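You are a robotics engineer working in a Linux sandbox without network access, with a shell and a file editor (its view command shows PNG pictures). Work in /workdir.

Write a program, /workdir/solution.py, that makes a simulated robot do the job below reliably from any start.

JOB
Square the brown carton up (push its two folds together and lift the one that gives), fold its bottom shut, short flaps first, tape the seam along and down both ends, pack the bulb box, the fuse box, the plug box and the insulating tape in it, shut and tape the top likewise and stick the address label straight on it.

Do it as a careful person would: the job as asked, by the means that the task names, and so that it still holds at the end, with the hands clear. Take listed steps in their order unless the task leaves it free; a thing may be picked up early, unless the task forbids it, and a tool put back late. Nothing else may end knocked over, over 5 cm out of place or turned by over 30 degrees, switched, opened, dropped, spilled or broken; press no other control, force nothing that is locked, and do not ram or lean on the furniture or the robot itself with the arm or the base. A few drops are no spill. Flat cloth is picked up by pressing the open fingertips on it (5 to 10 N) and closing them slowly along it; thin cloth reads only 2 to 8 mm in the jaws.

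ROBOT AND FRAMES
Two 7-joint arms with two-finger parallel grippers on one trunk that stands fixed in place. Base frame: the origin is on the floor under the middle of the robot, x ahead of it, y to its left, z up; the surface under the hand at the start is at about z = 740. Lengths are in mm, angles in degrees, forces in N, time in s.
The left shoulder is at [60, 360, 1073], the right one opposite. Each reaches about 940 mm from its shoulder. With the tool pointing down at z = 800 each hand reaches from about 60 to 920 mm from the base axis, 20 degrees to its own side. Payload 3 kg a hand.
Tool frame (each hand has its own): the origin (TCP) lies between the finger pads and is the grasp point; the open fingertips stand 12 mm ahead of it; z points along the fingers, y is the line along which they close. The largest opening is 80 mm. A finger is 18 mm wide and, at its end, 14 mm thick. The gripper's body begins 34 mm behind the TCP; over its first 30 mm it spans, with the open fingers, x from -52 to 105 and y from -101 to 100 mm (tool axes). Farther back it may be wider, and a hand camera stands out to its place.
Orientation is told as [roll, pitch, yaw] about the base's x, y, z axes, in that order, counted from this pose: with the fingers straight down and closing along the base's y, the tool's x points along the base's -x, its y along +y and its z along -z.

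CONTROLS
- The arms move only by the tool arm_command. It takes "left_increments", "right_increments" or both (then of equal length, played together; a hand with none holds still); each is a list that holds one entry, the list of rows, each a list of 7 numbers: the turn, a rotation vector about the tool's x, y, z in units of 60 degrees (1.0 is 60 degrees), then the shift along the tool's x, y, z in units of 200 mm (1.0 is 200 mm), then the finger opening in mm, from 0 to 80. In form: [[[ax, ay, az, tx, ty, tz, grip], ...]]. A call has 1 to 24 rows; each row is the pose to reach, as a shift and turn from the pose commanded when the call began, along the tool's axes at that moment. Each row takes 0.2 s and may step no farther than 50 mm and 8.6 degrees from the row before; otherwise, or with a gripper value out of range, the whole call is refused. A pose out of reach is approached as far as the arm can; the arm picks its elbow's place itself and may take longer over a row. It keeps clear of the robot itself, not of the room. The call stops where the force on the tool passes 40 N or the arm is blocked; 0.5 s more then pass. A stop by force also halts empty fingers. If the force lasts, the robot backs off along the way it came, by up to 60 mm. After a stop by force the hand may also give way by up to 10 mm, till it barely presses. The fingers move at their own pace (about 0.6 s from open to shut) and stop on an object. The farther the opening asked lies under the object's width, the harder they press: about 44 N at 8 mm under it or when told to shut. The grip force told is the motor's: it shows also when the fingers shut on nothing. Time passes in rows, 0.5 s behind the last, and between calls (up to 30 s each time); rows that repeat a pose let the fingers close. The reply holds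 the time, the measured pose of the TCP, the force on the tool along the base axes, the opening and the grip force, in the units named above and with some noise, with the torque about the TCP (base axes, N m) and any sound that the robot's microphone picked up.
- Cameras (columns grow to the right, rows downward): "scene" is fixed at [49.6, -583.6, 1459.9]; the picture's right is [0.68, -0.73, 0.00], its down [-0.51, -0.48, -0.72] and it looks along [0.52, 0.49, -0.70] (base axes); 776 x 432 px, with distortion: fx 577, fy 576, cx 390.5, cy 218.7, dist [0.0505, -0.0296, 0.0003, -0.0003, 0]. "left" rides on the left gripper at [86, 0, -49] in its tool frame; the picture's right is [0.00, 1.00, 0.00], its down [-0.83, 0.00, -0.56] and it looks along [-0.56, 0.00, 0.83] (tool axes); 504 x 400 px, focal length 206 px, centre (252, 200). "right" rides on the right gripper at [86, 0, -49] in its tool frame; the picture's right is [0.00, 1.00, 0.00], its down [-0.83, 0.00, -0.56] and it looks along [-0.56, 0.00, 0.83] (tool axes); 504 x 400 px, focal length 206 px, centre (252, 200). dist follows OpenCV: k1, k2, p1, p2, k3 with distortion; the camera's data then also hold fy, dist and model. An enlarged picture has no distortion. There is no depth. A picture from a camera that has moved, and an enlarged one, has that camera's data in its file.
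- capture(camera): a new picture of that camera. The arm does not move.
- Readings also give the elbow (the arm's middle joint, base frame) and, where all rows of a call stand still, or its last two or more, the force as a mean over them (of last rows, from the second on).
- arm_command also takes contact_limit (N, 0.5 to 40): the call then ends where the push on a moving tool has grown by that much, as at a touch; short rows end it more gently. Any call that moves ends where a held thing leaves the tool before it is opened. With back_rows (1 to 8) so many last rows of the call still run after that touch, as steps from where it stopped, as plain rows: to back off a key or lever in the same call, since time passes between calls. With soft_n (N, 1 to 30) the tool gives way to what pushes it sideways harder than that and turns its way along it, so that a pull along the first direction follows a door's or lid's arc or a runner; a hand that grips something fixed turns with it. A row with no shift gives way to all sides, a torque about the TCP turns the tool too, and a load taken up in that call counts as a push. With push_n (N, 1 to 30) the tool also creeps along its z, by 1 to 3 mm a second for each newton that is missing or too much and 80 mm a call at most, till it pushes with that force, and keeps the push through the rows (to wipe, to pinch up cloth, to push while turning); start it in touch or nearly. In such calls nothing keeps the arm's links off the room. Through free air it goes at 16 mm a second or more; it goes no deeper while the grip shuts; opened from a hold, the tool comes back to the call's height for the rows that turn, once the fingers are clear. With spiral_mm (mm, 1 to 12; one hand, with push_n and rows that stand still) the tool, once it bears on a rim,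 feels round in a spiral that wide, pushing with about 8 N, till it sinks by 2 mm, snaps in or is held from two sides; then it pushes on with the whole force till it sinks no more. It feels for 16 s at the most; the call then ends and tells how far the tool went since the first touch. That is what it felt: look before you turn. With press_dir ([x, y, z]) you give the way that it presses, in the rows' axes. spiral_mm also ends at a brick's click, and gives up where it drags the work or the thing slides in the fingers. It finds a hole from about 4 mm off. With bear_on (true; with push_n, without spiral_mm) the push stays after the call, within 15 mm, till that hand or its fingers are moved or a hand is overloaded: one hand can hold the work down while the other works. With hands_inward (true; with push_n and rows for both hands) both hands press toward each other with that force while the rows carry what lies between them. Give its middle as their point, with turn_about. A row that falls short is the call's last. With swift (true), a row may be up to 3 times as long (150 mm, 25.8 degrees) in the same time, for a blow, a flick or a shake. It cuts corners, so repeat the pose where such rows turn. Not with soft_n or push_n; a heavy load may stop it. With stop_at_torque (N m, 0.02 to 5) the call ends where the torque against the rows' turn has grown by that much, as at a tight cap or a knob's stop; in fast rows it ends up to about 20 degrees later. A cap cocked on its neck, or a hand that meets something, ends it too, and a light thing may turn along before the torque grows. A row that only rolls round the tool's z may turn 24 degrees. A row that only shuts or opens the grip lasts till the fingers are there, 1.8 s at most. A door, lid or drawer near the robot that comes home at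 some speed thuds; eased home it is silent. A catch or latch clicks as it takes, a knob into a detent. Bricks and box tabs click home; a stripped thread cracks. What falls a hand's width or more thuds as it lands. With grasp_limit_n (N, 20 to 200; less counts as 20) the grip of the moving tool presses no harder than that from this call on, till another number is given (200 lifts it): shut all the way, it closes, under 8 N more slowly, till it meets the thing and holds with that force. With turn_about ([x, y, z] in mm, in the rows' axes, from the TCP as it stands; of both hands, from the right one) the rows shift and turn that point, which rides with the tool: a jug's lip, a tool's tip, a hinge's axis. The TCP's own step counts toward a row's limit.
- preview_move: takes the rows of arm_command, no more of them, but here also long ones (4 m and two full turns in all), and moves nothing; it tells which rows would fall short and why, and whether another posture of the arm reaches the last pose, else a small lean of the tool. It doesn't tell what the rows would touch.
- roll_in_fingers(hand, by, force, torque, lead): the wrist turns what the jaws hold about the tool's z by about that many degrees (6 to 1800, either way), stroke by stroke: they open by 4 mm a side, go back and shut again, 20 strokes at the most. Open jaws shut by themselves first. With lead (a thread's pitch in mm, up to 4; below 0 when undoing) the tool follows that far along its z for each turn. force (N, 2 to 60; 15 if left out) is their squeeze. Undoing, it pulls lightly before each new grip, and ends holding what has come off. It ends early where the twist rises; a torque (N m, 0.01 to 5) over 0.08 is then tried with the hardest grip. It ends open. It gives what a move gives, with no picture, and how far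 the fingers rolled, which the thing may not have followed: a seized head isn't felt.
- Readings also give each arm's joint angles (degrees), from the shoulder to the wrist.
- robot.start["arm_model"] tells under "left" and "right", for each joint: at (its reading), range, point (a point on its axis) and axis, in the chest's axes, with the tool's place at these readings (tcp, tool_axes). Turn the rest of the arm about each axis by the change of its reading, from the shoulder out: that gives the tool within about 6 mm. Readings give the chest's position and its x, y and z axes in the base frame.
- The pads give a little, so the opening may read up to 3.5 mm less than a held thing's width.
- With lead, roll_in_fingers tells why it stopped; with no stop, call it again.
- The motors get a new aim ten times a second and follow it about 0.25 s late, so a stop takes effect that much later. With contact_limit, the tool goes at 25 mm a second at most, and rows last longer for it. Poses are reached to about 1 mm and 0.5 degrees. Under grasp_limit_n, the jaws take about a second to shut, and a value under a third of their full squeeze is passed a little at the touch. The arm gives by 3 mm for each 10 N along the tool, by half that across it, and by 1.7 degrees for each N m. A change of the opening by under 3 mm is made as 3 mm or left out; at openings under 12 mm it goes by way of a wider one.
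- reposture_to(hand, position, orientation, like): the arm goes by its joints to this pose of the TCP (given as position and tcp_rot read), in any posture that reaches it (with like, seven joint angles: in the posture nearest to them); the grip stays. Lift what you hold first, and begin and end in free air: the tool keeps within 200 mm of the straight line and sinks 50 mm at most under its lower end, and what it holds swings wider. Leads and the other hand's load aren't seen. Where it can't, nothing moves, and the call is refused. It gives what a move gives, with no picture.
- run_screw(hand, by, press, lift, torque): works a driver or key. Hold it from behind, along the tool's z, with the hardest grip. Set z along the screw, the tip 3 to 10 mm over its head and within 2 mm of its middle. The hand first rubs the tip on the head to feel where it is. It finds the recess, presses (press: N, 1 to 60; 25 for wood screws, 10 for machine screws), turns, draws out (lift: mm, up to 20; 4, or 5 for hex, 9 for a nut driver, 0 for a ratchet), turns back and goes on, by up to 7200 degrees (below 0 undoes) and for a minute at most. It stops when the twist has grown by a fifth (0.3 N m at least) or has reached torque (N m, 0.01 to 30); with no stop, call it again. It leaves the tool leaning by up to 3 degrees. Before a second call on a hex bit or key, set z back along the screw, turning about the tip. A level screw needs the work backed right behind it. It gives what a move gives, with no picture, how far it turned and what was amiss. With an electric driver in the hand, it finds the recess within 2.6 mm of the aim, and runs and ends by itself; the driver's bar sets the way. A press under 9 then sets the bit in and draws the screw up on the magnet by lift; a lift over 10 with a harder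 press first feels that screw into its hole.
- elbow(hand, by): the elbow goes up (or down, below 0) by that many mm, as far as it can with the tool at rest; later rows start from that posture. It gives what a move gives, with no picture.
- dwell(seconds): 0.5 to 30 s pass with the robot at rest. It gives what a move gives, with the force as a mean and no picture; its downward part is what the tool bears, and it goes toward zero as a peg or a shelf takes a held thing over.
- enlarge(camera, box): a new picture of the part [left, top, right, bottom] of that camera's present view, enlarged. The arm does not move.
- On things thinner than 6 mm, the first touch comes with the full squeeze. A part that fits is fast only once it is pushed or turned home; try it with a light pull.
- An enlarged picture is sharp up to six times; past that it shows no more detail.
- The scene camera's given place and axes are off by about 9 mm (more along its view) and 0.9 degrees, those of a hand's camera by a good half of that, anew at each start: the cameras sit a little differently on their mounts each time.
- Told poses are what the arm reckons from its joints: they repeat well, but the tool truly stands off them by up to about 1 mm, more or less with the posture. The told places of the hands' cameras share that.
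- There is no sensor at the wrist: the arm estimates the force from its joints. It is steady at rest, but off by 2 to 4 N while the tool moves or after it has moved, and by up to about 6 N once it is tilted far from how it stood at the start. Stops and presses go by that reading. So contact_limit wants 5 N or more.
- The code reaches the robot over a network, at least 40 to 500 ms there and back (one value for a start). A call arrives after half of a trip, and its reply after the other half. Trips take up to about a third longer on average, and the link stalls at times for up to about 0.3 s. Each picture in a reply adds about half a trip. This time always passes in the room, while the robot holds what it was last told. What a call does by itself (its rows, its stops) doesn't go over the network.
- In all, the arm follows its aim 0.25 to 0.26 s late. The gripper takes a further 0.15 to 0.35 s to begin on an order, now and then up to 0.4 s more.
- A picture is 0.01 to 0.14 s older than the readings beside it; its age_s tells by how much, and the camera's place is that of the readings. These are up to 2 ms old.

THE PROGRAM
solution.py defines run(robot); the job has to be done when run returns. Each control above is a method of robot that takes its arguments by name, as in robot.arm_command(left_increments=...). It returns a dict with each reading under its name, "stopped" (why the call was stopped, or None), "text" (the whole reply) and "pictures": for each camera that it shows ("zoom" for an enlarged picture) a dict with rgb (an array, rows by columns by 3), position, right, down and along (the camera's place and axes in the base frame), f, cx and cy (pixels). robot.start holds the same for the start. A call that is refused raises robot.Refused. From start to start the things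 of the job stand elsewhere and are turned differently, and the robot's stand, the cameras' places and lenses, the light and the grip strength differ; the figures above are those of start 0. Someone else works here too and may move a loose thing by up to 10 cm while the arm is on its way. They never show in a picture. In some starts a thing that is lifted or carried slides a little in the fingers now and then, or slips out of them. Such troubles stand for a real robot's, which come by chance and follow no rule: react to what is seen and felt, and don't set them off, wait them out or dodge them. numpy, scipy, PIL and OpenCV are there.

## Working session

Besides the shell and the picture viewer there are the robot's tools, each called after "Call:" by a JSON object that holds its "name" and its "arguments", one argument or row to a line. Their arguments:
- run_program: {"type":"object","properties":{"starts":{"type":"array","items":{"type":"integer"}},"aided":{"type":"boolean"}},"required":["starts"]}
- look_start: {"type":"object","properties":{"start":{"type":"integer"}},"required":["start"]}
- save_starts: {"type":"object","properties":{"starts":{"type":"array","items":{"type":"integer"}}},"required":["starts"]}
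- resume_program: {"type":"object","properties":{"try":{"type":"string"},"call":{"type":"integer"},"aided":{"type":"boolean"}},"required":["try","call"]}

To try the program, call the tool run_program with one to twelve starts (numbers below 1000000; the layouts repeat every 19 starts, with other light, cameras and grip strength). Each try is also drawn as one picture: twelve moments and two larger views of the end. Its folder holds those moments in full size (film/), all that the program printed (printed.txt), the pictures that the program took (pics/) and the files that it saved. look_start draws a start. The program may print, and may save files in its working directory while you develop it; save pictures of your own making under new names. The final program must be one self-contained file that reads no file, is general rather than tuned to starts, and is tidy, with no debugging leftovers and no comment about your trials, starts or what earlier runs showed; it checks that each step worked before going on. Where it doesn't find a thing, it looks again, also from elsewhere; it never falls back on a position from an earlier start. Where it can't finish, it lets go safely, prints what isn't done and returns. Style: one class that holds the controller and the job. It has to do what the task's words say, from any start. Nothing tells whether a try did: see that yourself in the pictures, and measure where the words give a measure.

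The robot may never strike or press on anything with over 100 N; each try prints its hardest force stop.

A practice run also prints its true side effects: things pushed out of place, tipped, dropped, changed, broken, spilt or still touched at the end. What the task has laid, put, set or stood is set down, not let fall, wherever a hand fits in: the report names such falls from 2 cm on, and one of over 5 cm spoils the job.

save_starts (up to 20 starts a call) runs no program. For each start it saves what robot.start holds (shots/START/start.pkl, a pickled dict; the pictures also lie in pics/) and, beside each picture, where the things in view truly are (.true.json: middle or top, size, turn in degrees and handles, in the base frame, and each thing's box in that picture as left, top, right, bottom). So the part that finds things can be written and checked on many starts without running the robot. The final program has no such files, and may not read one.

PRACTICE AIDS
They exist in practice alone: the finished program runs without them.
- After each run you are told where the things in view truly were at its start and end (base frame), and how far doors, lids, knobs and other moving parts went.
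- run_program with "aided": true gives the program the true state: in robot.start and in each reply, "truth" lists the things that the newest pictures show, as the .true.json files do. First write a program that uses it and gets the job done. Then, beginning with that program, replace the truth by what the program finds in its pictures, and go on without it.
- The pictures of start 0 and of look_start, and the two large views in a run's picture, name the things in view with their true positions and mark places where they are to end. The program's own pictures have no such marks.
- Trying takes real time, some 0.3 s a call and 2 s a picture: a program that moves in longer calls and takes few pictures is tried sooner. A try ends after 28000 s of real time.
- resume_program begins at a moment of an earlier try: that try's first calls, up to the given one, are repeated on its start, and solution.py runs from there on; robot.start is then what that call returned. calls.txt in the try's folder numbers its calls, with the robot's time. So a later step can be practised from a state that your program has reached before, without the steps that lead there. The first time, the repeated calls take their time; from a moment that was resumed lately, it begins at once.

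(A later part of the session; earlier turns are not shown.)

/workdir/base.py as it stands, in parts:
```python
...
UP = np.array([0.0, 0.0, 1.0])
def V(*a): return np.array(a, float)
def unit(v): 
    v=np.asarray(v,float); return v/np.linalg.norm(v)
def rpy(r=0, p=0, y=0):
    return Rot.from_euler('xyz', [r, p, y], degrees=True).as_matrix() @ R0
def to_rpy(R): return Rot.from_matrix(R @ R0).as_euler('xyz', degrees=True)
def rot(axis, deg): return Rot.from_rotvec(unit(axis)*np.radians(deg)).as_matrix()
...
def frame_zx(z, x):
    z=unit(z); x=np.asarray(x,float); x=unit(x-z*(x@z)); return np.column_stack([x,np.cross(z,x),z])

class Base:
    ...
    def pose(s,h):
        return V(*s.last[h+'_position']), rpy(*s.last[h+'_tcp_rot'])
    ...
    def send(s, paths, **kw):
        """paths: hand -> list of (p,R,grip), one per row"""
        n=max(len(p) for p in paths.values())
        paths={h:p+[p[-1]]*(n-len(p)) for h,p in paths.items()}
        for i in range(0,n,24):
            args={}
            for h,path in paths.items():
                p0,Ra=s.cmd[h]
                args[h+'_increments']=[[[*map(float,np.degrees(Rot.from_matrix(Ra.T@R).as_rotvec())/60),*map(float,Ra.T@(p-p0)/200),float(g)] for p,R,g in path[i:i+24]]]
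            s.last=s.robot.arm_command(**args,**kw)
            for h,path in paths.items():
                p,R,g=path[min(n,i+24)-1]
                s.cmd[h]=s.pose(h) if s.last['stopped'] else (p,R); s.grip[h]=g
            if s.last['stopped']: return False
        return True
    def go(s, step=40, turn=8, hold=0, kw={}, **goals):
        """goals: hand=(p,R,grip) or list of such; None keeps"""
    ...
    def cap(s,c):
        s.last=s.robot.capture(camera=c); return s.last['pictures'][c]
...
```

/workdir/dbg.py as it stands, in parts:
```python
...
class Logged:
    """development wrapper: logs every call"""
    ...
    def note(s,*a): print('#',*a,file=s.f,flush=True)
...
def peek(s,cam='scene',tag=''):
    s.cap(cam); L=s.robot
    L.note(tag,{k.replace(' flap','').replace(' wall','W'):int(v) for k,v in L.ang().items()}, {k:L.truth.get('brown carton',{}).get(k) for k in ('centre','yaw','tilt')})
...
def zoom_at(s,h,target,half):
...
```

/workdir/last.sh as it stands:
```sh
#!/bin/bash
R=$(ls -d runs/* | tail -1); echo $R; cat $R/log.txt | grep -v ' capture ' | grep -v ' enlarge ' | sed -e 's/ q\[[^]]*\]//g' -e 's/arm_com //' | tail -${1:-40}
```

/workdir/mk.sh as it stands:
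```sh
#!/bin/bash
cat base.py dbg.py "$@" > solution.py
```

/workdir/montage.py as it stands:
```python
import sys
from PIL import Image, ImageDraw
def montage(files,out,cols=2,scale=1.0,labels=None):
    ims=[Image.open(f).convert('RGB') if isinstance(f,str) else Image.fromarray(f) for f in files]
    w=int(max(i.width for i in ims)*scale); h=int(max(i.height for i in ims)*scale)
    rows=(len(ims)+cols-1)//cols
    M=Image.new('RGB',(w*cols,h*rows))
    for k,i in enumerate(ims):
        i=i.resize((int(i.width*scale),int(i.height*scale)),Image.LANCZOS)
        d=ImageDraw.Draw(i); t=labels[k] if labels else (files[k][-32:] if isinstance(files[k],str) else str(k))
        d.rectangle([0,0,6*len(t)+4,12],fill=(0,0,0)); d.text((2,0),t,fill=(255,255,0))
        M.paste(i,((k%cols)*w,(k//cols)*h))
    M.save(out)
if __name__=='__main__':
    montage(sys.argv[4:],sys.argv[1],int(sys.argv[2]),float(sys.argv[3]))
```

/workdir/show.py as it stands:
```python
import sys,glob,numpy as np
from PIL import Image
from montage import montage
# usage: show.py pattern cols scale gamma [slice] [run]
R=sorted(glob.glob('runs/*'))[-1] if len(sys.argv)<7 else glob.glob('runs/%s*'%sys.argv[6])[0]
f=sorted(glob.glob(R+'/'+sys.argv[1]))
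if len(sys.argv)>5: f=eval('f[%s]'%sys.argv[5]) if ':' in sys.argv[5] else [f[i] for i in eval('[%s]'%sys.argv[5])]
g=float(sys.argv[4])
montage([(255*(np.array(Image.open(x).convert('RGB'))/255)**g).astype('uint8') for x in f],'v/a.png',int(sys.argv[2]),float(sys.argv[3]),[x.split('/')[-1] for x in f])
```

View /workdir/runs/013_start15/film.png

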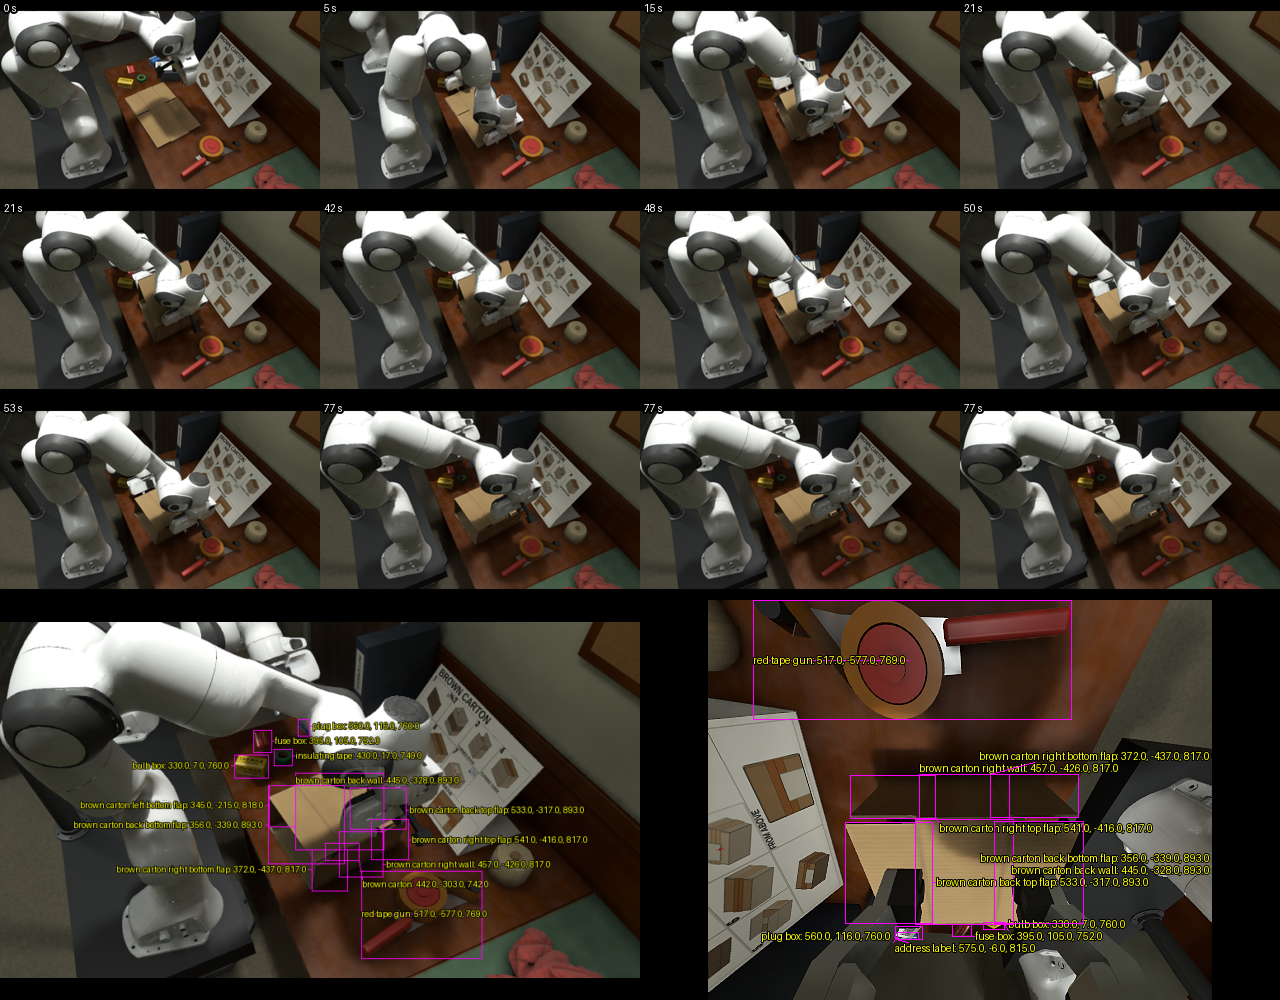

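```bash
cd /workdir && python3 -c "
import pickle
d=pickle.load(open('shots/15/start.pkl','rb'))
print([k for k in d])
import pprint
pprint.pprint(d['arm_model'],width=200)
print(d['text'])
"
```

```text
['stopped', 'text', 'time', 'left_position', 'left_tcp_rot', 'left_force', 'left_torque', 'left_gripper_width', 'left_grip_force', 'left_joint angles', 'left_elbow', 'right_position', 'right_tcp_rot', 'right_force', 'right_torque', 'right_gripper_width', 'right_grip_force', 'right_joint angles', 'right_elbow', 'chest position', 'chest axes', 'pictures', 'arm_model']
{'left': {'at': [17.8, 2.57, 4.77, 126.48, -0.35, 50.99, 22.74],
          'axis': [[0.0, 0.0, -1.0], [0.3056, 0.9522, 0.0], [-0.0428, 0.0137, -0.999], [0.3837, 0.9235, -0.0037], [-0.7163, 0.3002, 0.6299], [0.3873, 0.922, 0.0011], [0.0, -0.0012, 1.0]],
          'point': [[60.0, 360.0, 0.0], [60.0, 360.0, 0.0], [73.5, 355.7, 315.7], [149.6, 324.0, 312.0], [472.8, 189.0, 134.2], [472.8, 189.0, 134.2], [553.9, 155.1, 27.1]],
          'range': [[-164.0, 164.0], [-99.0, 99.0], [-164.0, 164.0], [6.0, 174.0], [-164.0, 164.0], [-33.0, 179.0], [-209.0, 119.0]],
          'slides': [False, False, False, False, False, False, False],
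          'tcp': [553.9, 155.2, -72.9],
          'tool_axes': [[-1.0, 0.0008, 0.0], [0.0008, 1.0, 0.0012], [0.0, 0.0012, -1.0]]},
 'right': {'at': [0.94, -16.7, 4.77, 141.74, 1.66, 54.94, 4.49],
           'axis': [[0.0, 0.0, 1.0], [-0.0165, 0.9999, 0.0], [-0.2874, -0.0047, 0.9578], [-0.0961, 0.9951, -0.0239], [0.8158, 0.065, -0.5747], [-0.0795, 0.9968, -0.0001], [-0.0003, -0.0002, -1.0]],
           'point': [[60.0, -360.0, 0.0], [60.0, -360.0, 0.0], [-30.8, -361.5, 302.7], [47.8, -353.3, 326.3], [408.1, -322.2, 173.1], [408.1, -322.2, 173.1], [495.8, -315.2, 66.1]],
           'range': [[-164.0, 164.0], [-99.0, 99.0], [-164.0, 164.0], [6.0, 174.0], [-164.0, 164.0], [-33.0, 179.0], [-209.0, 119.0]],
           'slides': [False, False, False, False, False, False, False],
           'tcp': [495.8, -315.3, -33.9],
           'tool_axes': [[-1.0, -0.0011, 0.0003], [-0.0011, 1.0, -0.0002], [-0.0003, -0.0002, -1.0]]}}
time: 0.0
left_position: [554.0, 155.5, 999.9]
left_tcp_rot: [0.1, 0.0, 0.0]
left_force: [0.0, 0.0, 0.0]
left_torque: [0.0, 0.0, 0.0]
left_gripper_width: 80.1
left_grip_force: 0.0
left_joint angles: [17.8, 2.6, 4.8, 126.5, -0.4, 51.0, 22.7]
left_elbow: [149.2, 324.0, 1384.9]
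right_position: [496.0, -315.1, 1039.2]
right_tcp_rot: [0.0, 0.0, 0.1]
right_force: [0.0, 0.0, 0.0]
right_torque: [0.0, 0.0, 0.0]
right_gripper_width: 80.1
right_grip_force: 0.1
right_joint angles: [0.9, -16.7, 4.8, 141.7, 1.7, 54.9, 4.5]
right_elbow: [48.2, -352.9, 1399.1]
chest position: [-0.1, -0.1, 1073.1]
chest axes: [[1.0, 0.0004, 0.0], [-0.0004, 1.0, 0.0], [0.0, 0.0, 1.0]]
```

```bash
cd /workdir && python3 - <<'E'
import re
s=open('base.py').read()
s=s.replace("""            for h,path in paths.items():
                p,R,g=path[min(n,i+24)-1]
                s.cmd[h]=s.pose(h) if s.last['stopped'] else (p,R); s.grip[h]=g
            if s.last['stopped']: return False""","""            bad=bool(s.last['stopped']) or 'out of reach' in s.last['text'] or 'short' in s.last['text']
            for h,path in paths.items():
                p,R,g=path[min(n,i+24)-1]
                s.cmd[h]=s.pose(h) if bad or 'push_n' in kw or 'soft_n' in kw else (p,R); s.grip[h]=g
            if bad: return False""")
open('base.py','w').write(s)
E
grep -h -o '>>.*' runs/*/log.txt | cut -c1-330 | sort | uniq -c | sort -rn | head -20
cat > e3.py <<'E'
def press_pose(C,ex,sg,half,beta,tilt,grip=60):
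    n=-sg*ex; b=np.radians(beta)
    z=n*np.sin(b)-UP*np.cos(b); x=-n*np.cos(b)-UP*np.sin(b)
    R=rot(-ex,tilt)@frame_zx(z,x)
    return C+sg*ex*half-R@V(-9,0,12),R,grip
def run(robot):
    L=Logged(robot); s=Base(L)
    a=np.radians(-83); ex=V(np.cos(a),np.sin(a),0); ey=np.cross(UP,ex)
    C=V(442,-303,825)+ex*14
    def both(C,half,tilt,beta=45): return dict(left=press_pose(C,ex,-1,half,beta,tilt),right=press_pose(C,ex,1,half,beta,tilt))
    def seq(rows,**k):
        P=[both(*r) for r in rows]; return s.go(left=[p['left'] for p in P],right=[p['right'] for p in P],**k)
    seq([(C+UP*170,140,-35)])
    seq([(C,130,-35)],step=25); peek(s)
    for h in (116,112,109,106):
        seq([(C,h,-35)],step=3,hold=3)
    peek(s)
    E=V(470,-270,740)
    seq([(C+UP*30,106,-35)],step=10); peek(s)
    seq([((C+E)/2*V(1,1,0)+UP*910,106,10)],step=20,turn=5); peek(s)
    seq([(E+UP*150-ey*10,106,55)],step=20,turn=5); peek(s)
    seq([(E+UP*124-ey*10,106,55)],step=5,hold=3); peek(s)
    seq([(E+UP*124-ey*10,135,55)],step=5,hold=3); peek(s)
    seq([(E+UP*300,160,0)]); peek(s)
E
./mk.sh e3.py
```

```text
     13 >>stops so far: 1, the hardest at 41 N
     10 >>stops so far: 1, the hardest at 44 N
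      1 >>stops so far: 1, the hardest at 44 N / stopped in row 6 (right hand): the force on the tool passed its limit at 44 N (the readings are from after the stop); the commanded pose is now the measured one
      1 >>stops so far: 1, the hardest at 44 N / stopped in row 4 (right hand): the force on the tool passed its limit at 44 N (the readings are from after the stop); the commanded pose is now the measured one
      1 >>stops so far: 1, the hardest at 41 N / stopped in row 14 (right hand): the force on the tool passed its limit at 41 N (the readings are from after the stop); the commanded pose is now the measured one
      1 >>right hand out of reach, approached as far as the arm can: row 9 (row 9: the arm is stretched; short by 31.0 mm and 3.0 degrees)
      1 >>right hand out of reach, approached as far as the arm can: row 5 (row 5: the arm would meet the other arm; short by 9.0 mm and 0.0 degrees)
      1 >>right hand out of reach, approached as far as the arm can: row 5 (row 5: joint 4 at its end (1 is at the shoulder); short by 9.0 mm and 7.0 degrees)
      1 >>right hand out of reach, approached as far as the arm can: row 3 (row 3: the arm would meet the other arm; short by 9.0 mm and 0.0 degrees)
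      1 >>right hand out of reach, approached as far as the arm can: row 2 (row 2: the arm is stretched; short by 13.0 mm and 0.0 degrees)
      1 >>right hand out of reach, approached as far as the arm can: row 1 (row 1: the arm would meet the other arm; short by 9.0 mm and 0.0 degrees)
      1 >>right hand out of reach, approached as far as the arm can: row 1 (row 1: the arm would meet the other arm; short by 10.0 mm and 0.0 degrees)
      1 >>right hand out of reach, approached as far as the arm can: row 1 (row 1: the arm is stretched; short by 36.0 mm and 0.0 degrees)
      1 >>right hand out of reach, approached as far as the arm can: row 1 (row 1: the arm is stretched; short by 23.0 mm and 0.0 degrees)
      1 >>right hand out of reach, approached as far as the arm can: row 1 (row 1: the arm is stretched; short by 22.0 mm and 0.0 degrees)
      1 >>right hand out of reach, approached as far as the arm can: row 1 (row 1: the arm is stretched; short by 20.0 mm and 0.0 degrees)
      1 >>right hand out of reach, approached as far as the arm can: row 1 (row 1: the arm is stretched; short by 11.0 mm and 0.0 degrees)
```

Call:
{"name": "resume_program", "arguments": {
  "try": "runs/013_start15",
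  "call": 22,
  "aided": true
}}

```text
start 15: the program ran to its end; ended at 98 s after 20 calls; force stops 3, the hardest at 48 N; side effects: none; picture: runs/014_start15/film.png
truly, at the start (base frame, mm): brown carton middle [427.0, -180.0, 742.0], turned -83.0 degrees; bulb box middle [330.0, 7.0, 760.0], turned -36.0 degrees; brown carton inside top [383.0, -186.0, 818.0], turned -83.0 degrees; fuse box middle [395.0, 105.0, 752.0], turned -99.0 degrees; plug box middle [560.0, 116.0, 760.0], turned -168.0 degrees; insulating tape middle [430.0, 17.0, 749.0], turned 88.0 degrees; address label middle [575.0, -6.0, 815.0], turned -111.0 degrees; label feeder middle [599.0, -15.0, 777.0], turned -111.0 degrees; brown carton back top flap middle [533.0, -319.0, 751.0], turned to 0.0 degrees (shut 90.0, open 0.0); brown carton back wall middle [445.0, -329.0, 751.0], turned to 178.0 degrees (shut 90.0, open 0.0); box file middle [813.0, 65.0, 890.0], turned -88.0 degrees; brown carton right top flap middle [533.0, -354.0, 744.0], turned to -0.0 degrees (shut 90.0, open 0.0); brown carton right wall middle [449.0, -364.0, 744.0], turned to 2.0 degrees (shut 90.0, open 0.0); brown carton back bottom flap middle [356.0, -340.0, 751.0], turned to 0.0 degrees (shut 90.0, open 0.0); brown carton right bottom flap middle [364.0, -374.0, 744.0], turned to -0.0 degrees (shut 90.0, open 0.0); brown carton front top flap middle [515.0, -170.0, 742.0], turned to 0.0 degrees (shut 90.0, open 0.0)
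truly, at the end (base frame, mm): brown carton middle [442.0, -299.0, 742.0], turned -85.0 degrees; bulb box middle [330.0, 7.0, 760.0], turned -36.0 degrees; fuse box middle [395.0, 105.0, 752.0], turned -99.0 degrees; plug box middle [560.0, 116.0, 760.0], turned -168.0 degrees; insulating tape middle [430.0, 17.0, 749.0], turned 88.0 degrees; address label middle [575.0, -6.0, 815.0], turned -111.0 degrees; brown carton back wall middle [442.0, -291.0, 895.0], turned to 87.4 degrees (shut 90.0, open 0.0); brown carton back top flap middle [530.0, -284.0, 894.0], turned to 1.4 degrees (shut 90.0, open 0.0); brown carton right wall middle [452.0, -406.0, 819.0], turned to 92.6 degrees (shut 90.0, open 0.0); brown carton right top flap middle [537.0, -398.0, 818.0], turned to 1.5 degrees (shut 90.0, open 0.0); brown carton left wall middle [432.0, -184.0, 819.0], turned to 92.6 degrees (shut 90.0, open 0.0); brown carton left top flap middle [516.0, -175.0, 818.0], turned to -1.4 degrees (shut 90.0, open 0.0); brown carton back bottom flap middle [353.0, -299.0, 895.0], turned to 0.1 degrees (shut 90.0, open 0.0); brown carton right bottom flap middle [367.0, -414.0, 819.0], turned to -0.0 degrees (shut 90.0, open 0.0); brown carton left bottom flap middle [347.0, -191.0, 819.0], turned to 0.0 degrees (shut 90.0, open 0.0); red tape gun middle [517.0, -577.0, 769.0], turned 11.0 degrees
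truly, parts that move: brown carton back top flap turns from 90 (shut) to 0 (open) degrees: 0 at the start, 0 to 1.4 on the way, 1.4 at the end; brown carton back wall turns from 90 (shut) to 0 (open) degrees: 178 at the start, 45 to 178 on the way, 87.4 at the end; brown carton right top flap turns from 90 (shut) to 0 (open) degrees: -0 at the start, -0 to 2.2 on the way, 1.5 at the end; brown carton right wall turns from 90 (shut) to 0 (open) degrees: 2 at the start, 2 to 135 on the way, 92.6 at the end; brown carton back bottom flap turns from 90 (shut) to 0 (open) degrees: 0 at the start, 0 to 0.1 on the way, 0.1 at the end; brown carton right bottom flap turns from 90 (shut) to 0 (open) degrees: -0 at the start, -0 to -0 on the way, -0 at the end; brown carton front top flap turns from 90 (shut) to 0 (open) degrees: 0 at the start, 0 to 1.7 on the way, 1.2 at the end; brown carton left wall turns from 90 (shut) to 0 (open) degrees: 120 at the start, 80.3 to 135 on the way, 92.6 at the end
```

```bash
cd /workdir && ./last.sh 40 | cut -c1-420
```

```text
runs/014_start15
1 t79.3   |l [423.8 -163.2 996.9] [44.7 -35.4 -112.9] F[1.8 0.8 1.5] T[0.2 0.04 0.09] w60.1 g0 |r [461.7 -470.5 996.7] [-44.7 -35.6 126.6] F[-2.1 -0.3 -0.6] T[0.04 -0.06 -0.18] w60.1 g0
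2 t80.5   |l [423.8 -165.9 955.9] [44.6 -35.4 -112.9] F[2.8 1.2 1.7] T[0.26 0.08 0.02] w60.1 g0 |r [460.6 -467.7 948.4] [-44.8 -35.6 126.6] F[-1.4 0.4 0.2] T[-0.08 0.05 -0.04] w60.1 g0 >>left hand out of reach, approached as far as the arm can: row 2 (row 2: joint 6 at its end (1 is at the shoulder); short by 8.0 mm and 0.0 degrees)
#  {'backW': 99, 'rightW': 80, 'right top': 0, 'right bottom': 0, 'back top': 0, 'back bottom': 0, 'leftW': 80, 'left top': 0, 'left bottom': 0, 'front top': 0, 'front bottom': 0} {'centre': [442.0, -303.0, 742.0], 'yaw': -83.0, 'tilt': 0}
4 t82.1   |l [424.4 -168.4 947.5] [44.5 -34.8 -112.9] F[2.2 0.2 2.4] T[0.31 0.01 -0.01] w60.1 g0 |r [461.3 -466.0 937.1] [-44.6 -35.6 126.6] F[-1.6 -1.8 0.6] T[-0.02 0.04 0.01] w60.1 g0 >>left hand out of reach, approached as far as the arm can: row 4 (row 4: joint 6 at its end (1 is at the shoulder); short by 4.0 mm and 0.0 degrees)
5 t83.3   |l [425.3 -169.9 941.7] [43.9 -34.9 -112.5] F[2.0 0.6 0.8] T[0.13 -0.15 -0.04] w60.1 g0 |r [460.2 -464.1 928.7] [-44.6 -35.6 126.5] F[-1.3 -2.0 0.9] T[0.01 0.13 -0.04] w60.1 g0 >>left hand out of reach, approached as far as the arm can: row 3 (row 3: joint 6 at its end (1 is at the shoulder); short by 3.0 mm and 0.0 degrees)
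6 t84.6   |l [425.6 -171.4 936.6] [43.9 -34.8 -112.5] F[1.4 1.2 2.1] T[0.08 -0.17 -0.02] w60.1 g0 |r [461.0 -462.5 921.3] [-44.6 -35.6 126.5] F[-0.8 -0.4 1.0] T[-0.1 0.1 0.0] w60.1 g0 >>left hand out of reach, approached as far as the arm can: row 3 (row 3: joint 6 at its end (1 is at the shoulder); short by 4.0 mm and 0.0 degrees)
7 t85.8   |l [426.1 -173.7 931.4] [43.4 -34.4 -112.2] F[1.0 1.8 1.6] T[0.03 -0.2 0.12] w60.1 g0 |r [460.0 -460.3 914.1] [-44.9 -35.2 127.0] F[-1.0 -0.5 -0.1] T[-0.02 0.03 -0.07] w60.1 g0 >>left hand out of reach, approached as far as the arm can: row 3 (row 3: joint 6 at its end (1 is at the shoulder); short by 4.0 mm and 0.0 degrees)
#  {'backW': 99, 'rightW': 80, 'right top': 0, 'right bottom': 0, 'back top': 0, 'back bottom': 0, 'leftW': 80, 'left top': 0, 'left bottom': 0, 'front top': 0, 'front bottom': 0} {'centre': [442.0, -303.0, 742.0], 'yaw': -83.0, 'tilt': 0}
9 t86.8   |l [425.9 -176.2 927.6] [43.4 -34.4 -112.2] F[1.3 1.7 1.5] T[0.08 -0.13 0.18] w60.1 g0 |r [459.6 -456.8 906.7] [-44.9 -35.2 127.0] F[-0.5 -0.8 1.4] T[-0.09 0.08 0.1] w60.1 g0 >>left hand out of reach, approached as far as the arm can: row 1 (row 1: joint 6 at its end (1 is at the shoulder); short by 5.0 mm and 0.0 degrees)
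#  {'backW': 99, 'rightW': 80, 'right top': 0, 'right bottom': 0, 'back top': 0, 'back bottom': 0, 'leftW': 80, 'left top': 0, 'left bottom': 0, 'front top': 0, 'front bottom': 0} {'centre': [442.0, -303.0, 742.0], 'yaw': -83.0, 'tilt': 0}
11 t89.8   |l [442.3 -172.4 912.3] [-14.1 -43.9 -72.7] F[1.1 0.9 0.6] T[0.1 -0.02 -0.06] w60.1 g0 |r [472.4 -413.6 914.7] [13.8 -44.2 87.2] F[-1.2 -0.8 6.0] T[-0.07 -0.22 -0.14] w59.8 g0
#  {'backW': 89, 'rightW': 90, 'right top': 0, 'right bottom': 0, 'back top': 0, 'back bottom': 0, 'leftW': 90, 'left top': 0, 'left bottom': 0, 'front top': 0, 'front bottom': 0} {'centre': [441.0, -302.0, 742.0], 'yaw': -83.0, 'tilt': 0}
13 t92.0  stopped in row 7 (right hand): the force on the tool passed its limit at 42 N (the readings are from after the stop); the commanded pose is now the measured one |l [449.7 -156.6 916.2] [-42.2 -38.0 -53.8] F[-0.5 3.9 3.4] T[0.09 -0.27 -0.06] w59.5 g0 |r [482.6 -402.8 915.7] [41.6 -38.0 68.6] F[0.1 -1.2 5.6] T[-0.07 -0.23 -0.15] w59.8 g0 >>stops so far: 1, the hardest at 42 N / stopped in row 7 (right hand): 
#  {'backW': 82, 'rightW': 97, 'right top': 2, 'right bottom': 0, 'back top': 1, 'back bottom': 0, 'leftW': 97, 'left top': 0, 'left bottom': 0, 'front top': 1, 'front bottom': 0} {'centre': [440.0, -302.0, 743.0], 'yaw': -83.0, 'tilt': 1}
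15 t93.7  stopped in row 5 (left hand): the force on the tool passed its limit at 48 N (the readings are from after the stop); the commanded pose is now the measured one |l [454.7 -151.3 917.1] [-47.4 -36.2 -49.8] F[1.4 4.8 6.3] T[-0.03 -0.31 -0.17] w59.3 g0 |r [480.7 -404.0 901.9] [47.9 -34.6 64.5] F[0.2 -0.4 -0.9] T[-0.29 -0.06 0.05] w60.1 g0 >>stops so far: 2, the hardest at 48 N / stopped in row 5 (left hand): th
#  {'backW': 80, 'rightW': 99, 'right top': 2, 'right bottom': 0, 'back top': 1, 'back bottom': 0, 'leftW': 99, 'left top': 0, 'left bottom': 0, 'front top': 1, 'front bottom': 0} {'centre': [442.0, -300.0, 742.0], 'yaw': -84.0, 'tilt': 0}
17 t95.6  stopped in row 6 (left hand): the force on the tool passed its limit at 48 N (the readings are from after the stop); the commanded pose is now the measured one |l [455.3 -140.1 913.2] [-52.0 -34.5 -47.3] F[0.5 1.4 -0.4] T[0.01 -0.18 -0.12] w60.1 g0 |r [480.8 -409.0 889.8] [53.0 -31.1 62.1] F[1.1 0.2 -1.3] T[-0.25 0.15 -0.01] w60.1 g0 >>stops so far: 3, the hardest at 48 N / stopped in row 6 (left hand): the
#  {'backW': 82, 'rightW': 97, 'right top': 1, 'right bottom': 0, 'back top': 1, 'back bottom': 0, 'leftW': 97, 'left top': -1, 'left bottom': 0, 'front top': 1, 'front bottom': 0} {'centre': [442.0, -299.0, 742.0], 'yaw': -85.0, 'tilt': 0}
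19 t97.6   |l [449.9 -96.1 1042.5] [-0.4 -44.7 -82.8] F[1.3 1.6 0.6] T[0.08 -0.06 -0.13] w59.8 g0 |r [491.5 -443.6 1042.0] [0.2 -45.1 96.9] F[-0.7 -1.3 -1.3] T[-0.04 0.04 -0.19] w60.1 g0 >>stops so far: 3, the hardest at 48 N
#  {'backW': 87, 'rightW': 92, 'right top': 1, 'right bottom': 0, 'back top': 1, 'back bottom': 0, 'leftW': 92, 'left top': -1, 'left bottom': 0, 'front top': 1, 'front bottom': 0} {'centre': [442.0, -299.0, 742.0], 'yaw': -85.0, 'tilt': 0}
```

View /workdir/runs/014_start15/film.png

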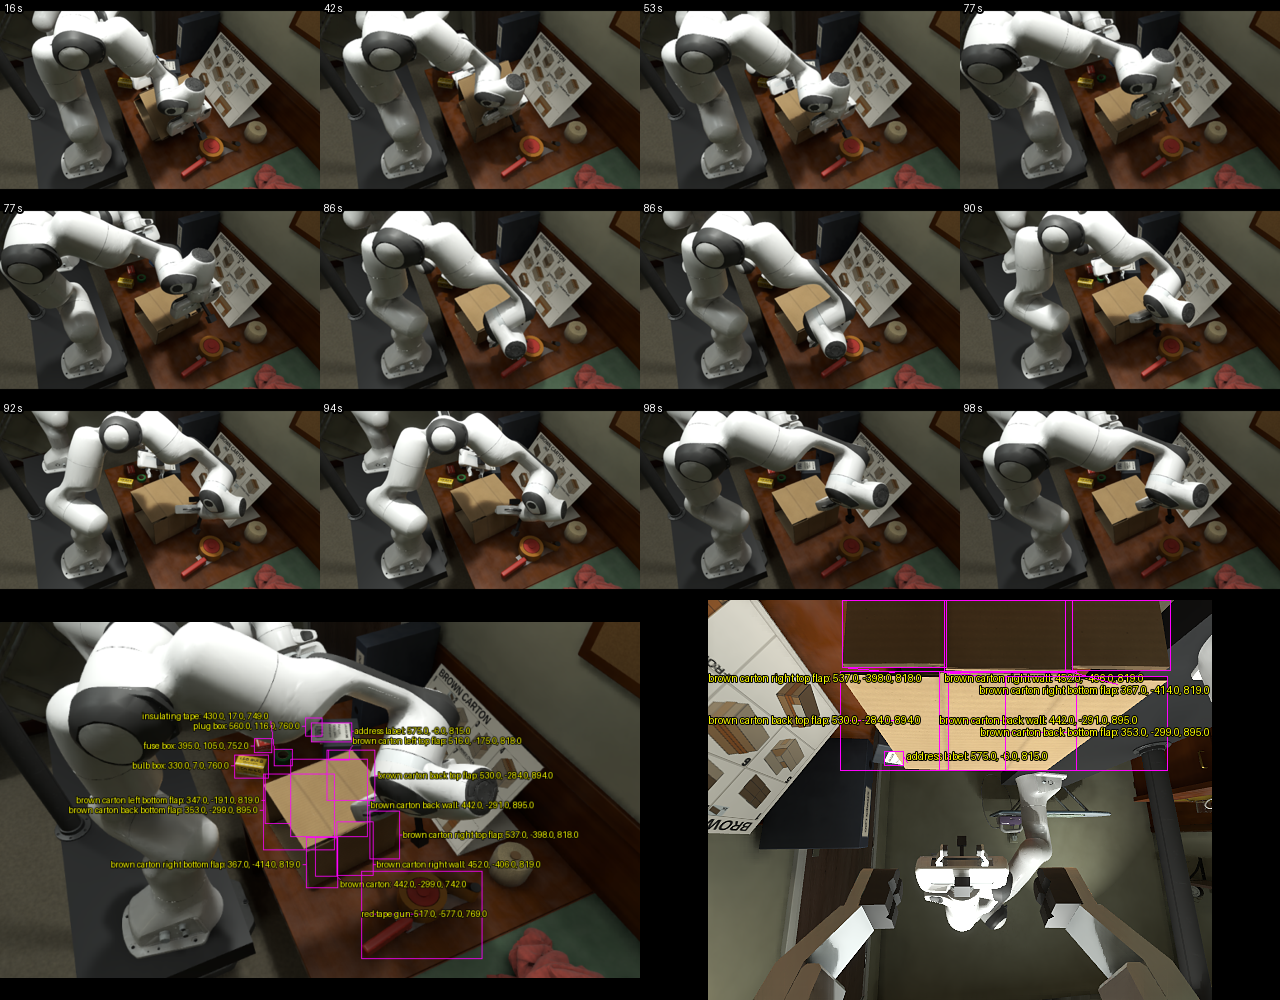

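```bash
cd /workdir && cat > kin.py <<'E'
import numpy as np, pickle, re, glob
from base import *
def rodr(a,t):
    K=np.array([[0,-a[2],a[1]],[a[2],0,-a[0]],[-a[1],a[0],0]]); return np.eye(3)+np.sin(t)*K+(1-np.cos(t))*K@K
class Arm:
    def __init__(s,start,h):
        m=start['arm_model'][h]; A=np.array(start['chest axes']).T; o=V(*start['chest position'])
        s.at=V(*m['at']); s.ax=np.array([unit(A@a) for a in m['axis']]); s.pt=np.array([o+A@p for p in m['point']])
        s.tcp=o+A@m['tcp']; s.R=A@np.array(m['tool_axes']).T; s.lo,s.hi=np.array(m['range']).T
    def fk(s,q):
        R=np.eye(3); t=np.zeros(3); ax=[];pt=[]
        for i in range(7):
            ax.append(R@s.ax[i]); pt.append(R@s.pt[i]+t)
            Ri=rodr(s.ax[i],np.radians(q[i]-s.at[i])); t=t+R@(s.pt[i]-Ri@s.pt[i]); R=R@Ri
        return R@s.tcp+t,R@s.R,np.array(ax),np.array(pt)
    def ik(s,p,R,q,it=40,avoid=1.0):
        q=q.copy()
        for k in range(it):
            P,Q,ax,pt=s.fk(q)
            e=np.r_[(p-P)/300,Rot.from_matrix(R@Q.T).as_rotvec()]
            J=np.vstack([np.cross(ax,P-pt).T/300,ax.T])
            Ji=J.T@np.linalg.inv(J@J.T+1e-4*np.eye(6))
            g=np.exp(-(q-s.lo)/12)-np.exp(-(s.hi-q)/12)
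            dq=Ji@e+(np.eye(7)-Ji@J)@g*avoid*(k<it-5)
            dq*=min(1,0.3/(np.abs(dq).max()+1e-9))
            q=np.clip(q+np.degrees(dq),s.lo,s.hi)
            if np.linalg.norm(e)<1e-3 and np.abs(dq).max()<2e-3: break
        P,Q,ax,pt=s.fk(q)
        return q,np.linalg.norm(p-P)+3*np.degrees(Rot.from_matrix(R@Q.T).magnitude())
    def margin(s,q): return np.minimum(q-s.lo,s.hi-q)
    def track(s,poses,q=None,avoid=0.3):
        q=s.at.copy() if q is None else q; out=[]
        p0,Ra=s.fk(q)[:2]
        for p,R,*_ in poses:
            rv=Rot.from_matrix(Ra.T@R).as_rotvec(); n=int(max(np.linalg.norm(p-p0)/60,np.linalg.norm(rv)/0.25))+1
            for i in range(1,n+1): q,e=s.ik(p0+(p-p0)*i/n,Ra@Rot.from_rotvec(rv*i/n).as_matrix(),q,it=14 if i<n else 30,avoid=avoid)
            out.append((q,e)); p0,Ra=p,R
        return out
ST=pickle.load(open('shots/15/start.pkl','rb')); ARM={h:Arm(ST,h) for h in('left','right')}
def report(h,poses,q=None):
    for (q,e),P in zip(ARM[h].track(poses,q),poses):
        pt=ARM[h].fk(q)[3]
        print(h[0],P[0].round(),to_rpy(P[1]).round(),'q',q.round().astype(int),'err %.0f'%e,'marg %.0f'%ARM[h].margin(q).min(),'elbow',pt[3].round(),'wrist',pt[5].round())
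if __name__=='__main__':
    for l in open('runs/014_start15/log.txt'):
        for m in re.finditer(r'\|([lr]) \[(.*?)\] \[(.*?)\].*?q\[(.*?)\]',l):
            h={'l':'left','r':'right'}[m[1]]; p=V(*map(float,m[2].split())); R=rpy(*map(float,m[3].split())); q=V(*map(float,m[4].split()))
            P,Q,ax,pt=ARM[h].fk(q+0.5*np.sign(q)); print(h,q,np.linalg.norm(P-p).round(),pt[3].round(), ARM[h].ik(p,R,q)[0].round())
E
python3 kin.py | head -30; grep -o '^[0-9]* arm_com.*' runs/013*/log.txt | tail -2 | cut -c1-300; python3 - <<'E'
import json
print(json.dumps(json.load(open('/workdir/shots/0/pics/000_scene.json')))[:600])
E
```

```text
left [ 44.  17.  15. 135.  15. -28. -58.] 6.0 [ 166.  224. 1351.] [ 58.  17.  -1. 136.   6. -28. -48.]
right [  25.  -15.  -58.  146.   47.   62. -174.] 7.0 [  52. -442. 1389.] [  32.  -20.  -66.  147.   43.   59. -171.]
left [ 63.  23.  -7. 134.   0. -32. -41.] 9.0 [ 159.  185. 1330.] [ 63.  24.  -8. 135.   1. -33. -41.]
right [  29.   -3.  -64.  146.   58.   65. -185.] 5.0 [ 111. -417. 1391.] [  38.   -5.  -72.  147.   57.   64. -185.]
left [ 66.  25. -11. 134.   0. -32. -39.] 10.0 [ 158.  175. 1324.] [ 66.  25. -11. 134.  -0. -33. -39.]
right [  30.    0.  -64.  146.   61.   67. -188.] 4.0 [ 128. -406. 1389.] [  30.    1.  -64.  146.   61.   67. -188.]
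left [ 66.  25. -10. 133.   0. -32. -38.] 9.0 [ 157.  174. 1323.] [ 66.  26. -10. 134.  -1. -33. -39.]
right [  29.    2.  -63.  146.   63.   67. -190.] 2.0 [ 140. -399. 1387.] [  23.    2.  -57.  146.   63.   67. -190.]
left [ 66.  26. -10. 133.   0. -33. -38.] 8.0 [ 159.  170. 1320.] [ 65.  27. -10. 133.   0. -33. -40.]
right [  29.    5.  -63.  146.   65.   69. -191.] 5.0 [ 155. -391. 1384.] [  19.    4.  -52.  146.   64.   68. -191.]
left [ 68.  27. -13. 132.  -2. -32. -36.] 4.0 [ 157.  165. 1316.] [ 67.  28. -12. 132.  -1. -33. -38.]
right [  29.    7.  -62.  146.   66.   69. -193.] 6.0 [ 165. -385. 1381.] [  15.    5.  -48.  146.   65.   67. -193.]
left [ 67.  28. -11. 131.   0. -32. -37.] 6.0 [ 160.  161. 1312.] [ 67.  28. -11. 132.  -1. -33. -38.]
right [  28.    8.  -61.  146.   68.   70. -195.] 2.0 [ 170. -383. 1380.] [  11.    6.  -44.  147.   66.   67. -194.]
left [-11.  53.  59. 121. -44.   3.  -9.] 2.0 [ 347.  346. 1227.] [-12.  55.  60. 121. -50.   4.  -5.]
right [  36.   18.  -59.  132.   47.   82. -145.] 2.0 [ 215. -334. 1359.] [  36.   18.  -59.  133.   47.   82. -145.]
left [-23.  72.  72. 119. -34.  19. -16.] 5.0 [ 374.  411. 1145.] [-20.  62.  69. 121.  -7.  16. -36.]
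right [  30.   30.  -53.  119.   44.  100. -130.] 3.0 [ 268. -314. 1320.] [  30.   30.  -53.  119.   44.  100. -130.]
left [-25.  75.  73. 119. -31.  21. -17.] 3.0 [ 375.  423. 1130.] [-21.  62.  70. 121.   2.  18. -41.]
right [  28.   34.  -51.  116.   43.  103. -127.] 3.0 [ 285. -311. 1304.] [  28.   34.  -51.  117.   43.  103. -127.]
left [-27.  78.  74. 119. -29.  23. -19.] 6.0 [ 375.  435. 1115.] [-22.  62.  70. 121.  10.  21. -47.]
right [  25.   38.  -49.  113.   42.  106. -125.] 4.0 [ 302. -314. 1287.] [  25.   38.  -49.  113.   42.  106. -125.]
left [-39.  42.  84. 133. -42.  12. -12.] 4.0 [ 281.  436. 1301.] [-40.  46.  85. 133. -49.  14.  -8.]
right [  35.   -5.  -61.  128.   33.   82. -134.] 5.0 [ 109. -414. 1391.] [  35.   -5.  -61.  128.   33.   82. -135.]
11 arm_com t53.1   |l [423.3 -151.3 781.4] [-0.1 -40.3 -82.9] F[1.5 -0.3 -0.3] T[0.12 -0.02 0.06] w40.0 g0 q[13 50 34 124 -15 -17 -35]
13 arm_com t56.1   |l [416.3 -101.1 1030.4] [-0.1 -40.1 -82.9] F[1.4 0.9 -0.9] T[-0.09 0.04 0.02] w40.0 g0 q[-39 27 88 138 -12 8 -30] |r [466.3 -497.8 1017.1] [0.0 0.1 97.3] F[-0.5 -0.4 0.4] T[0.1 0.09 -0.13] w40.0 g0 q[2 -17 -20 145 -8 51 -109]
{"position": [49.6, -583.6, 1459.9], "right": [0.6805, -0.7327, 0.0], "down": [-0.5118, -0.4753, -0.7156], "along": [0.5244, 0.487, -0.6985], "f": 577.0, "cx": 390.5, "cy": 218.7, "fy": 576.0, "dist": [0.0505, -0.0296, 0.0003, -0.0003, 0], "model": "radial", "age_s": 0.069}
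```

```bash
cd /workdir && for r in runs/00[2-5]*; do echo $r; ls $r/pics | grep png | tr '\n' ' '; echo; done; python3 show.py 'pics/*zoom.png' 4 0.6 0.7 : 004
```

```text
runs/002_start5
000_left.png 000_right.png 000_scene.png 002_right.png 003_zoom.png 004_left.png 006_right.png 007_zoom.png 008_left.png 009_zoom.png 012_right.png 013_zoom.png 014_scene.png 
runs/003_start5
000_left.png 000_right.png 000_scene.png 002_right.png 003_zoom.png 004_zoom.png 005_zoom.png 006_zoom.png 008_right.png 009_zoom.png 012_right.png 013_zoom.png 018_right.png 019_zoom.png 023_right.png 024_zoom.png 
runs/004_start5
000_left.png 000_right.png 000_scene.png 002_right.png 003_zoom.png 005_right.png 006_zoom.png 009_right.png 010_zoom.png 012_right.png 013_zoom.png 015_right.png 016_zoom.png 018_right.png 019_zoom.png 021_right.png 022_zoom.png 025_left.png 026_zoom.png 028_left.png 029_zoom.png 
runs/005_start5
000_left.png 000_right.png 000_scene.png 002_right.png 003_zoom.png 005_right.png 006_zoom.png 009_right.png 010_zoom.png 012_right.png 013_zoom.png 015_right.png 016_zoom.png 018_right.png 019_zoom.png 021_right.png 022_zoom.png 025_left.png 026_zoom.png 028_left.png 029_zoom.png 
```

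View /workdir/v/a.png

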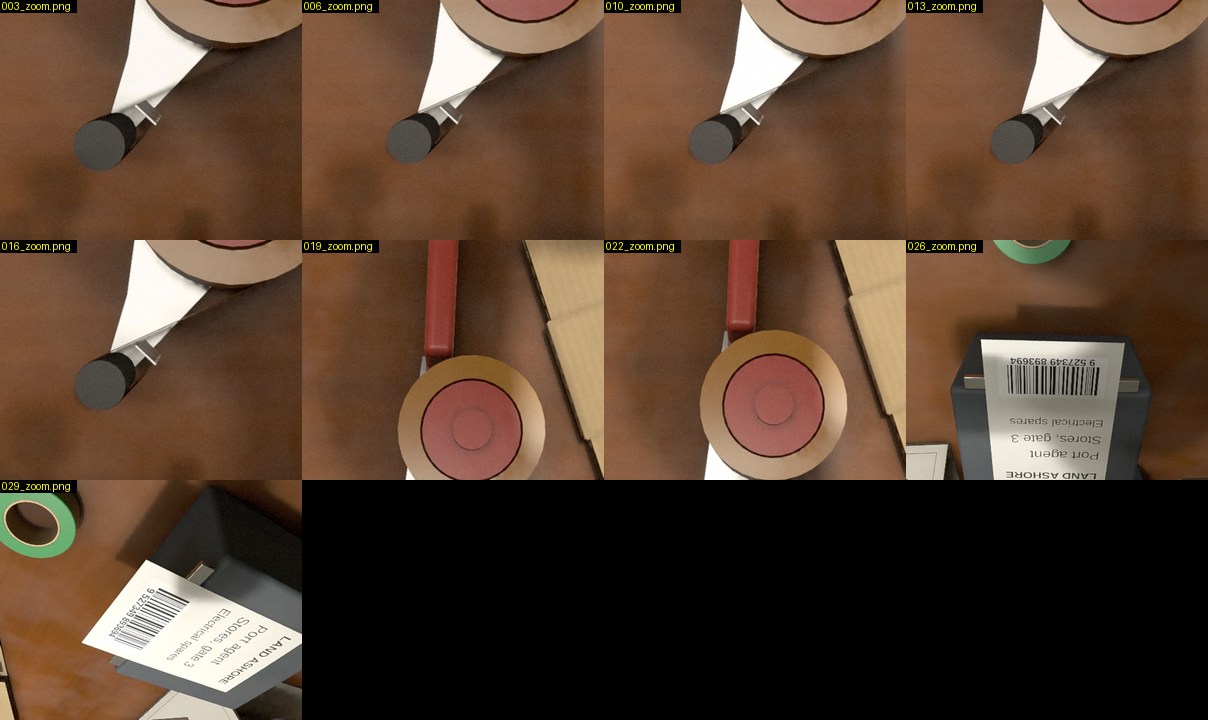

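```bash
cd /workdir && cat >> dbg.py <<'E'
def cam_pose(target,dist,az,el):
    a=np.radians(az); e=np.radians(el)
    along=V(np.cos(a)*np.cos(e),np.sin(a)*np.cos(e),-np.sin(e)); right=V(-np.sin(a),np.cos(a),0); down=np.cross(along,right)
    Rc=np.column_stack([right,down,along]); Tc=np.column_stack([[0,1,0],unit([-0.8269,0,-0.5623]),unit([-0.5623,0,0.8269])])
    R=Rc@Tc.T; return target-dist*along-R@V(86,0,-49),R
class Abort(Exception): pass
def must(ok):
    if not ok: raise Abort()
def run(robot):
    L=Logged(robot); s=Base(L)
    try: main(s,L)
    except Abort: L.note('ABORT'); peek(s)
E
cat > e4.py <<'E'
def main(s,L):
    P=V(480,-250,1050)
    cp=cam_pose(P+UP*50,380,-90,0)
    must(s.go(right=(P,rpy(0,0,0)),left=[(V(500,150,1050),rpy(0,0,-90)),cp]))
    zoom_at(s,'left',P+UP*70,120)
    s.go(right=(P,rpy(0,0,90))); zoom_at(s,'left',P+UP*70,120)
    s.go(right=(P,rpy(0,0,0)))
    s.go(right=(P,rpy(0,0,-90))); zoom_at(s,'left',P+UP*70,120)
    s.go(right=(P,rpy(0,0,0)))
    s.go(right=(P,rpy(90,0,0))); zoom_at(s,'left',P,120)
    s.go(right=(P,rpy(0,0,0)))
    a=np.radians(11); u=V(np.cos(a),np.sin(a),0); v=np.cross(UP,u)
    G=V(517,-577,769)-u*55-v*18
    must(s.go(right=[(G+UP*200,rpy(0,0,11),60)]))
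    s.cap('right')
    must(s.go(step=20,right=[(G,rpy(0,0,11),60)]))
    s.go(right=(None,None,0),hold=5); L.dwell(seconds=1)
    s.cap('right')
    s.go(step=10,right=(G+UP*60,),hold=3); s.cap('right'); L.note(L.truth.get('red tape gun'))
    s.go(step=20,right=(G+UP*200,),hold=3); s.cap('right'); L.note(L.truth.get('red tape gun'))
    s.go(step=20,turn=5,right=(V(430,-300,1050),rpy(90,0,0)),hold=3); s.cap('right'); L.note(L.truth.get('red tape gun'))
    zoom_at(s,'left',V(520,-300,1050),170);L.note(L.truth.get('red tape gun'))
E
./mk.sh e4.py; python3 - <<'E'
from kin import *
exec(open('dbg.py').read())
P=V(480,-250,1050)
report('left',[(V(500,150,1050),rpy(0,0,-90)),cam_pose(P+UP*50,380,-90,0)])
report('right',[(P,rpy(0,0,0)),(P,rpy(90,0,0)),(V(430,-300,1050),rpy(90,0,0))])
E
```

```text
l [ 500.  150. 1050.] [  0.   0. -90.] q [ 21  -9   5 132   1  57 -65] err 0 marg 42 elbow [  88.  342. 1398.] wrist [ 420.  187. 1257.]
l [ 480.   41. 1144.] [  0. -56. -90.] q [  32  -15   -6  135   66   52 -104] err 0 marg 39 elbow [  62.  369. 1400.] wrist [ 395.  200. 1278.]
r [ 480. -250. 1050.] [0. 0. 0.] q [  5 -18  10 141   4  57  12] err 0 marg 33 elbow [  36. -348. 1399.] wrist [ 394. -268. 1257.]
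r [ 480. -250. 1050.] [90.  0.  0.] q [ 12   2 -27 143  78  99 -55] err 0 marg 31 elbow [ 150. -379. 1387.] wrist [ 430. -457. 1123.]
r [ 430. -300. 1050.] [90.  0.  0.] q [  7  -3 -31 148  69 102 -57] err 0 marg 26 elbow [ 118. -396. 1393.] wrist [ 382. -507. 1124.]
```

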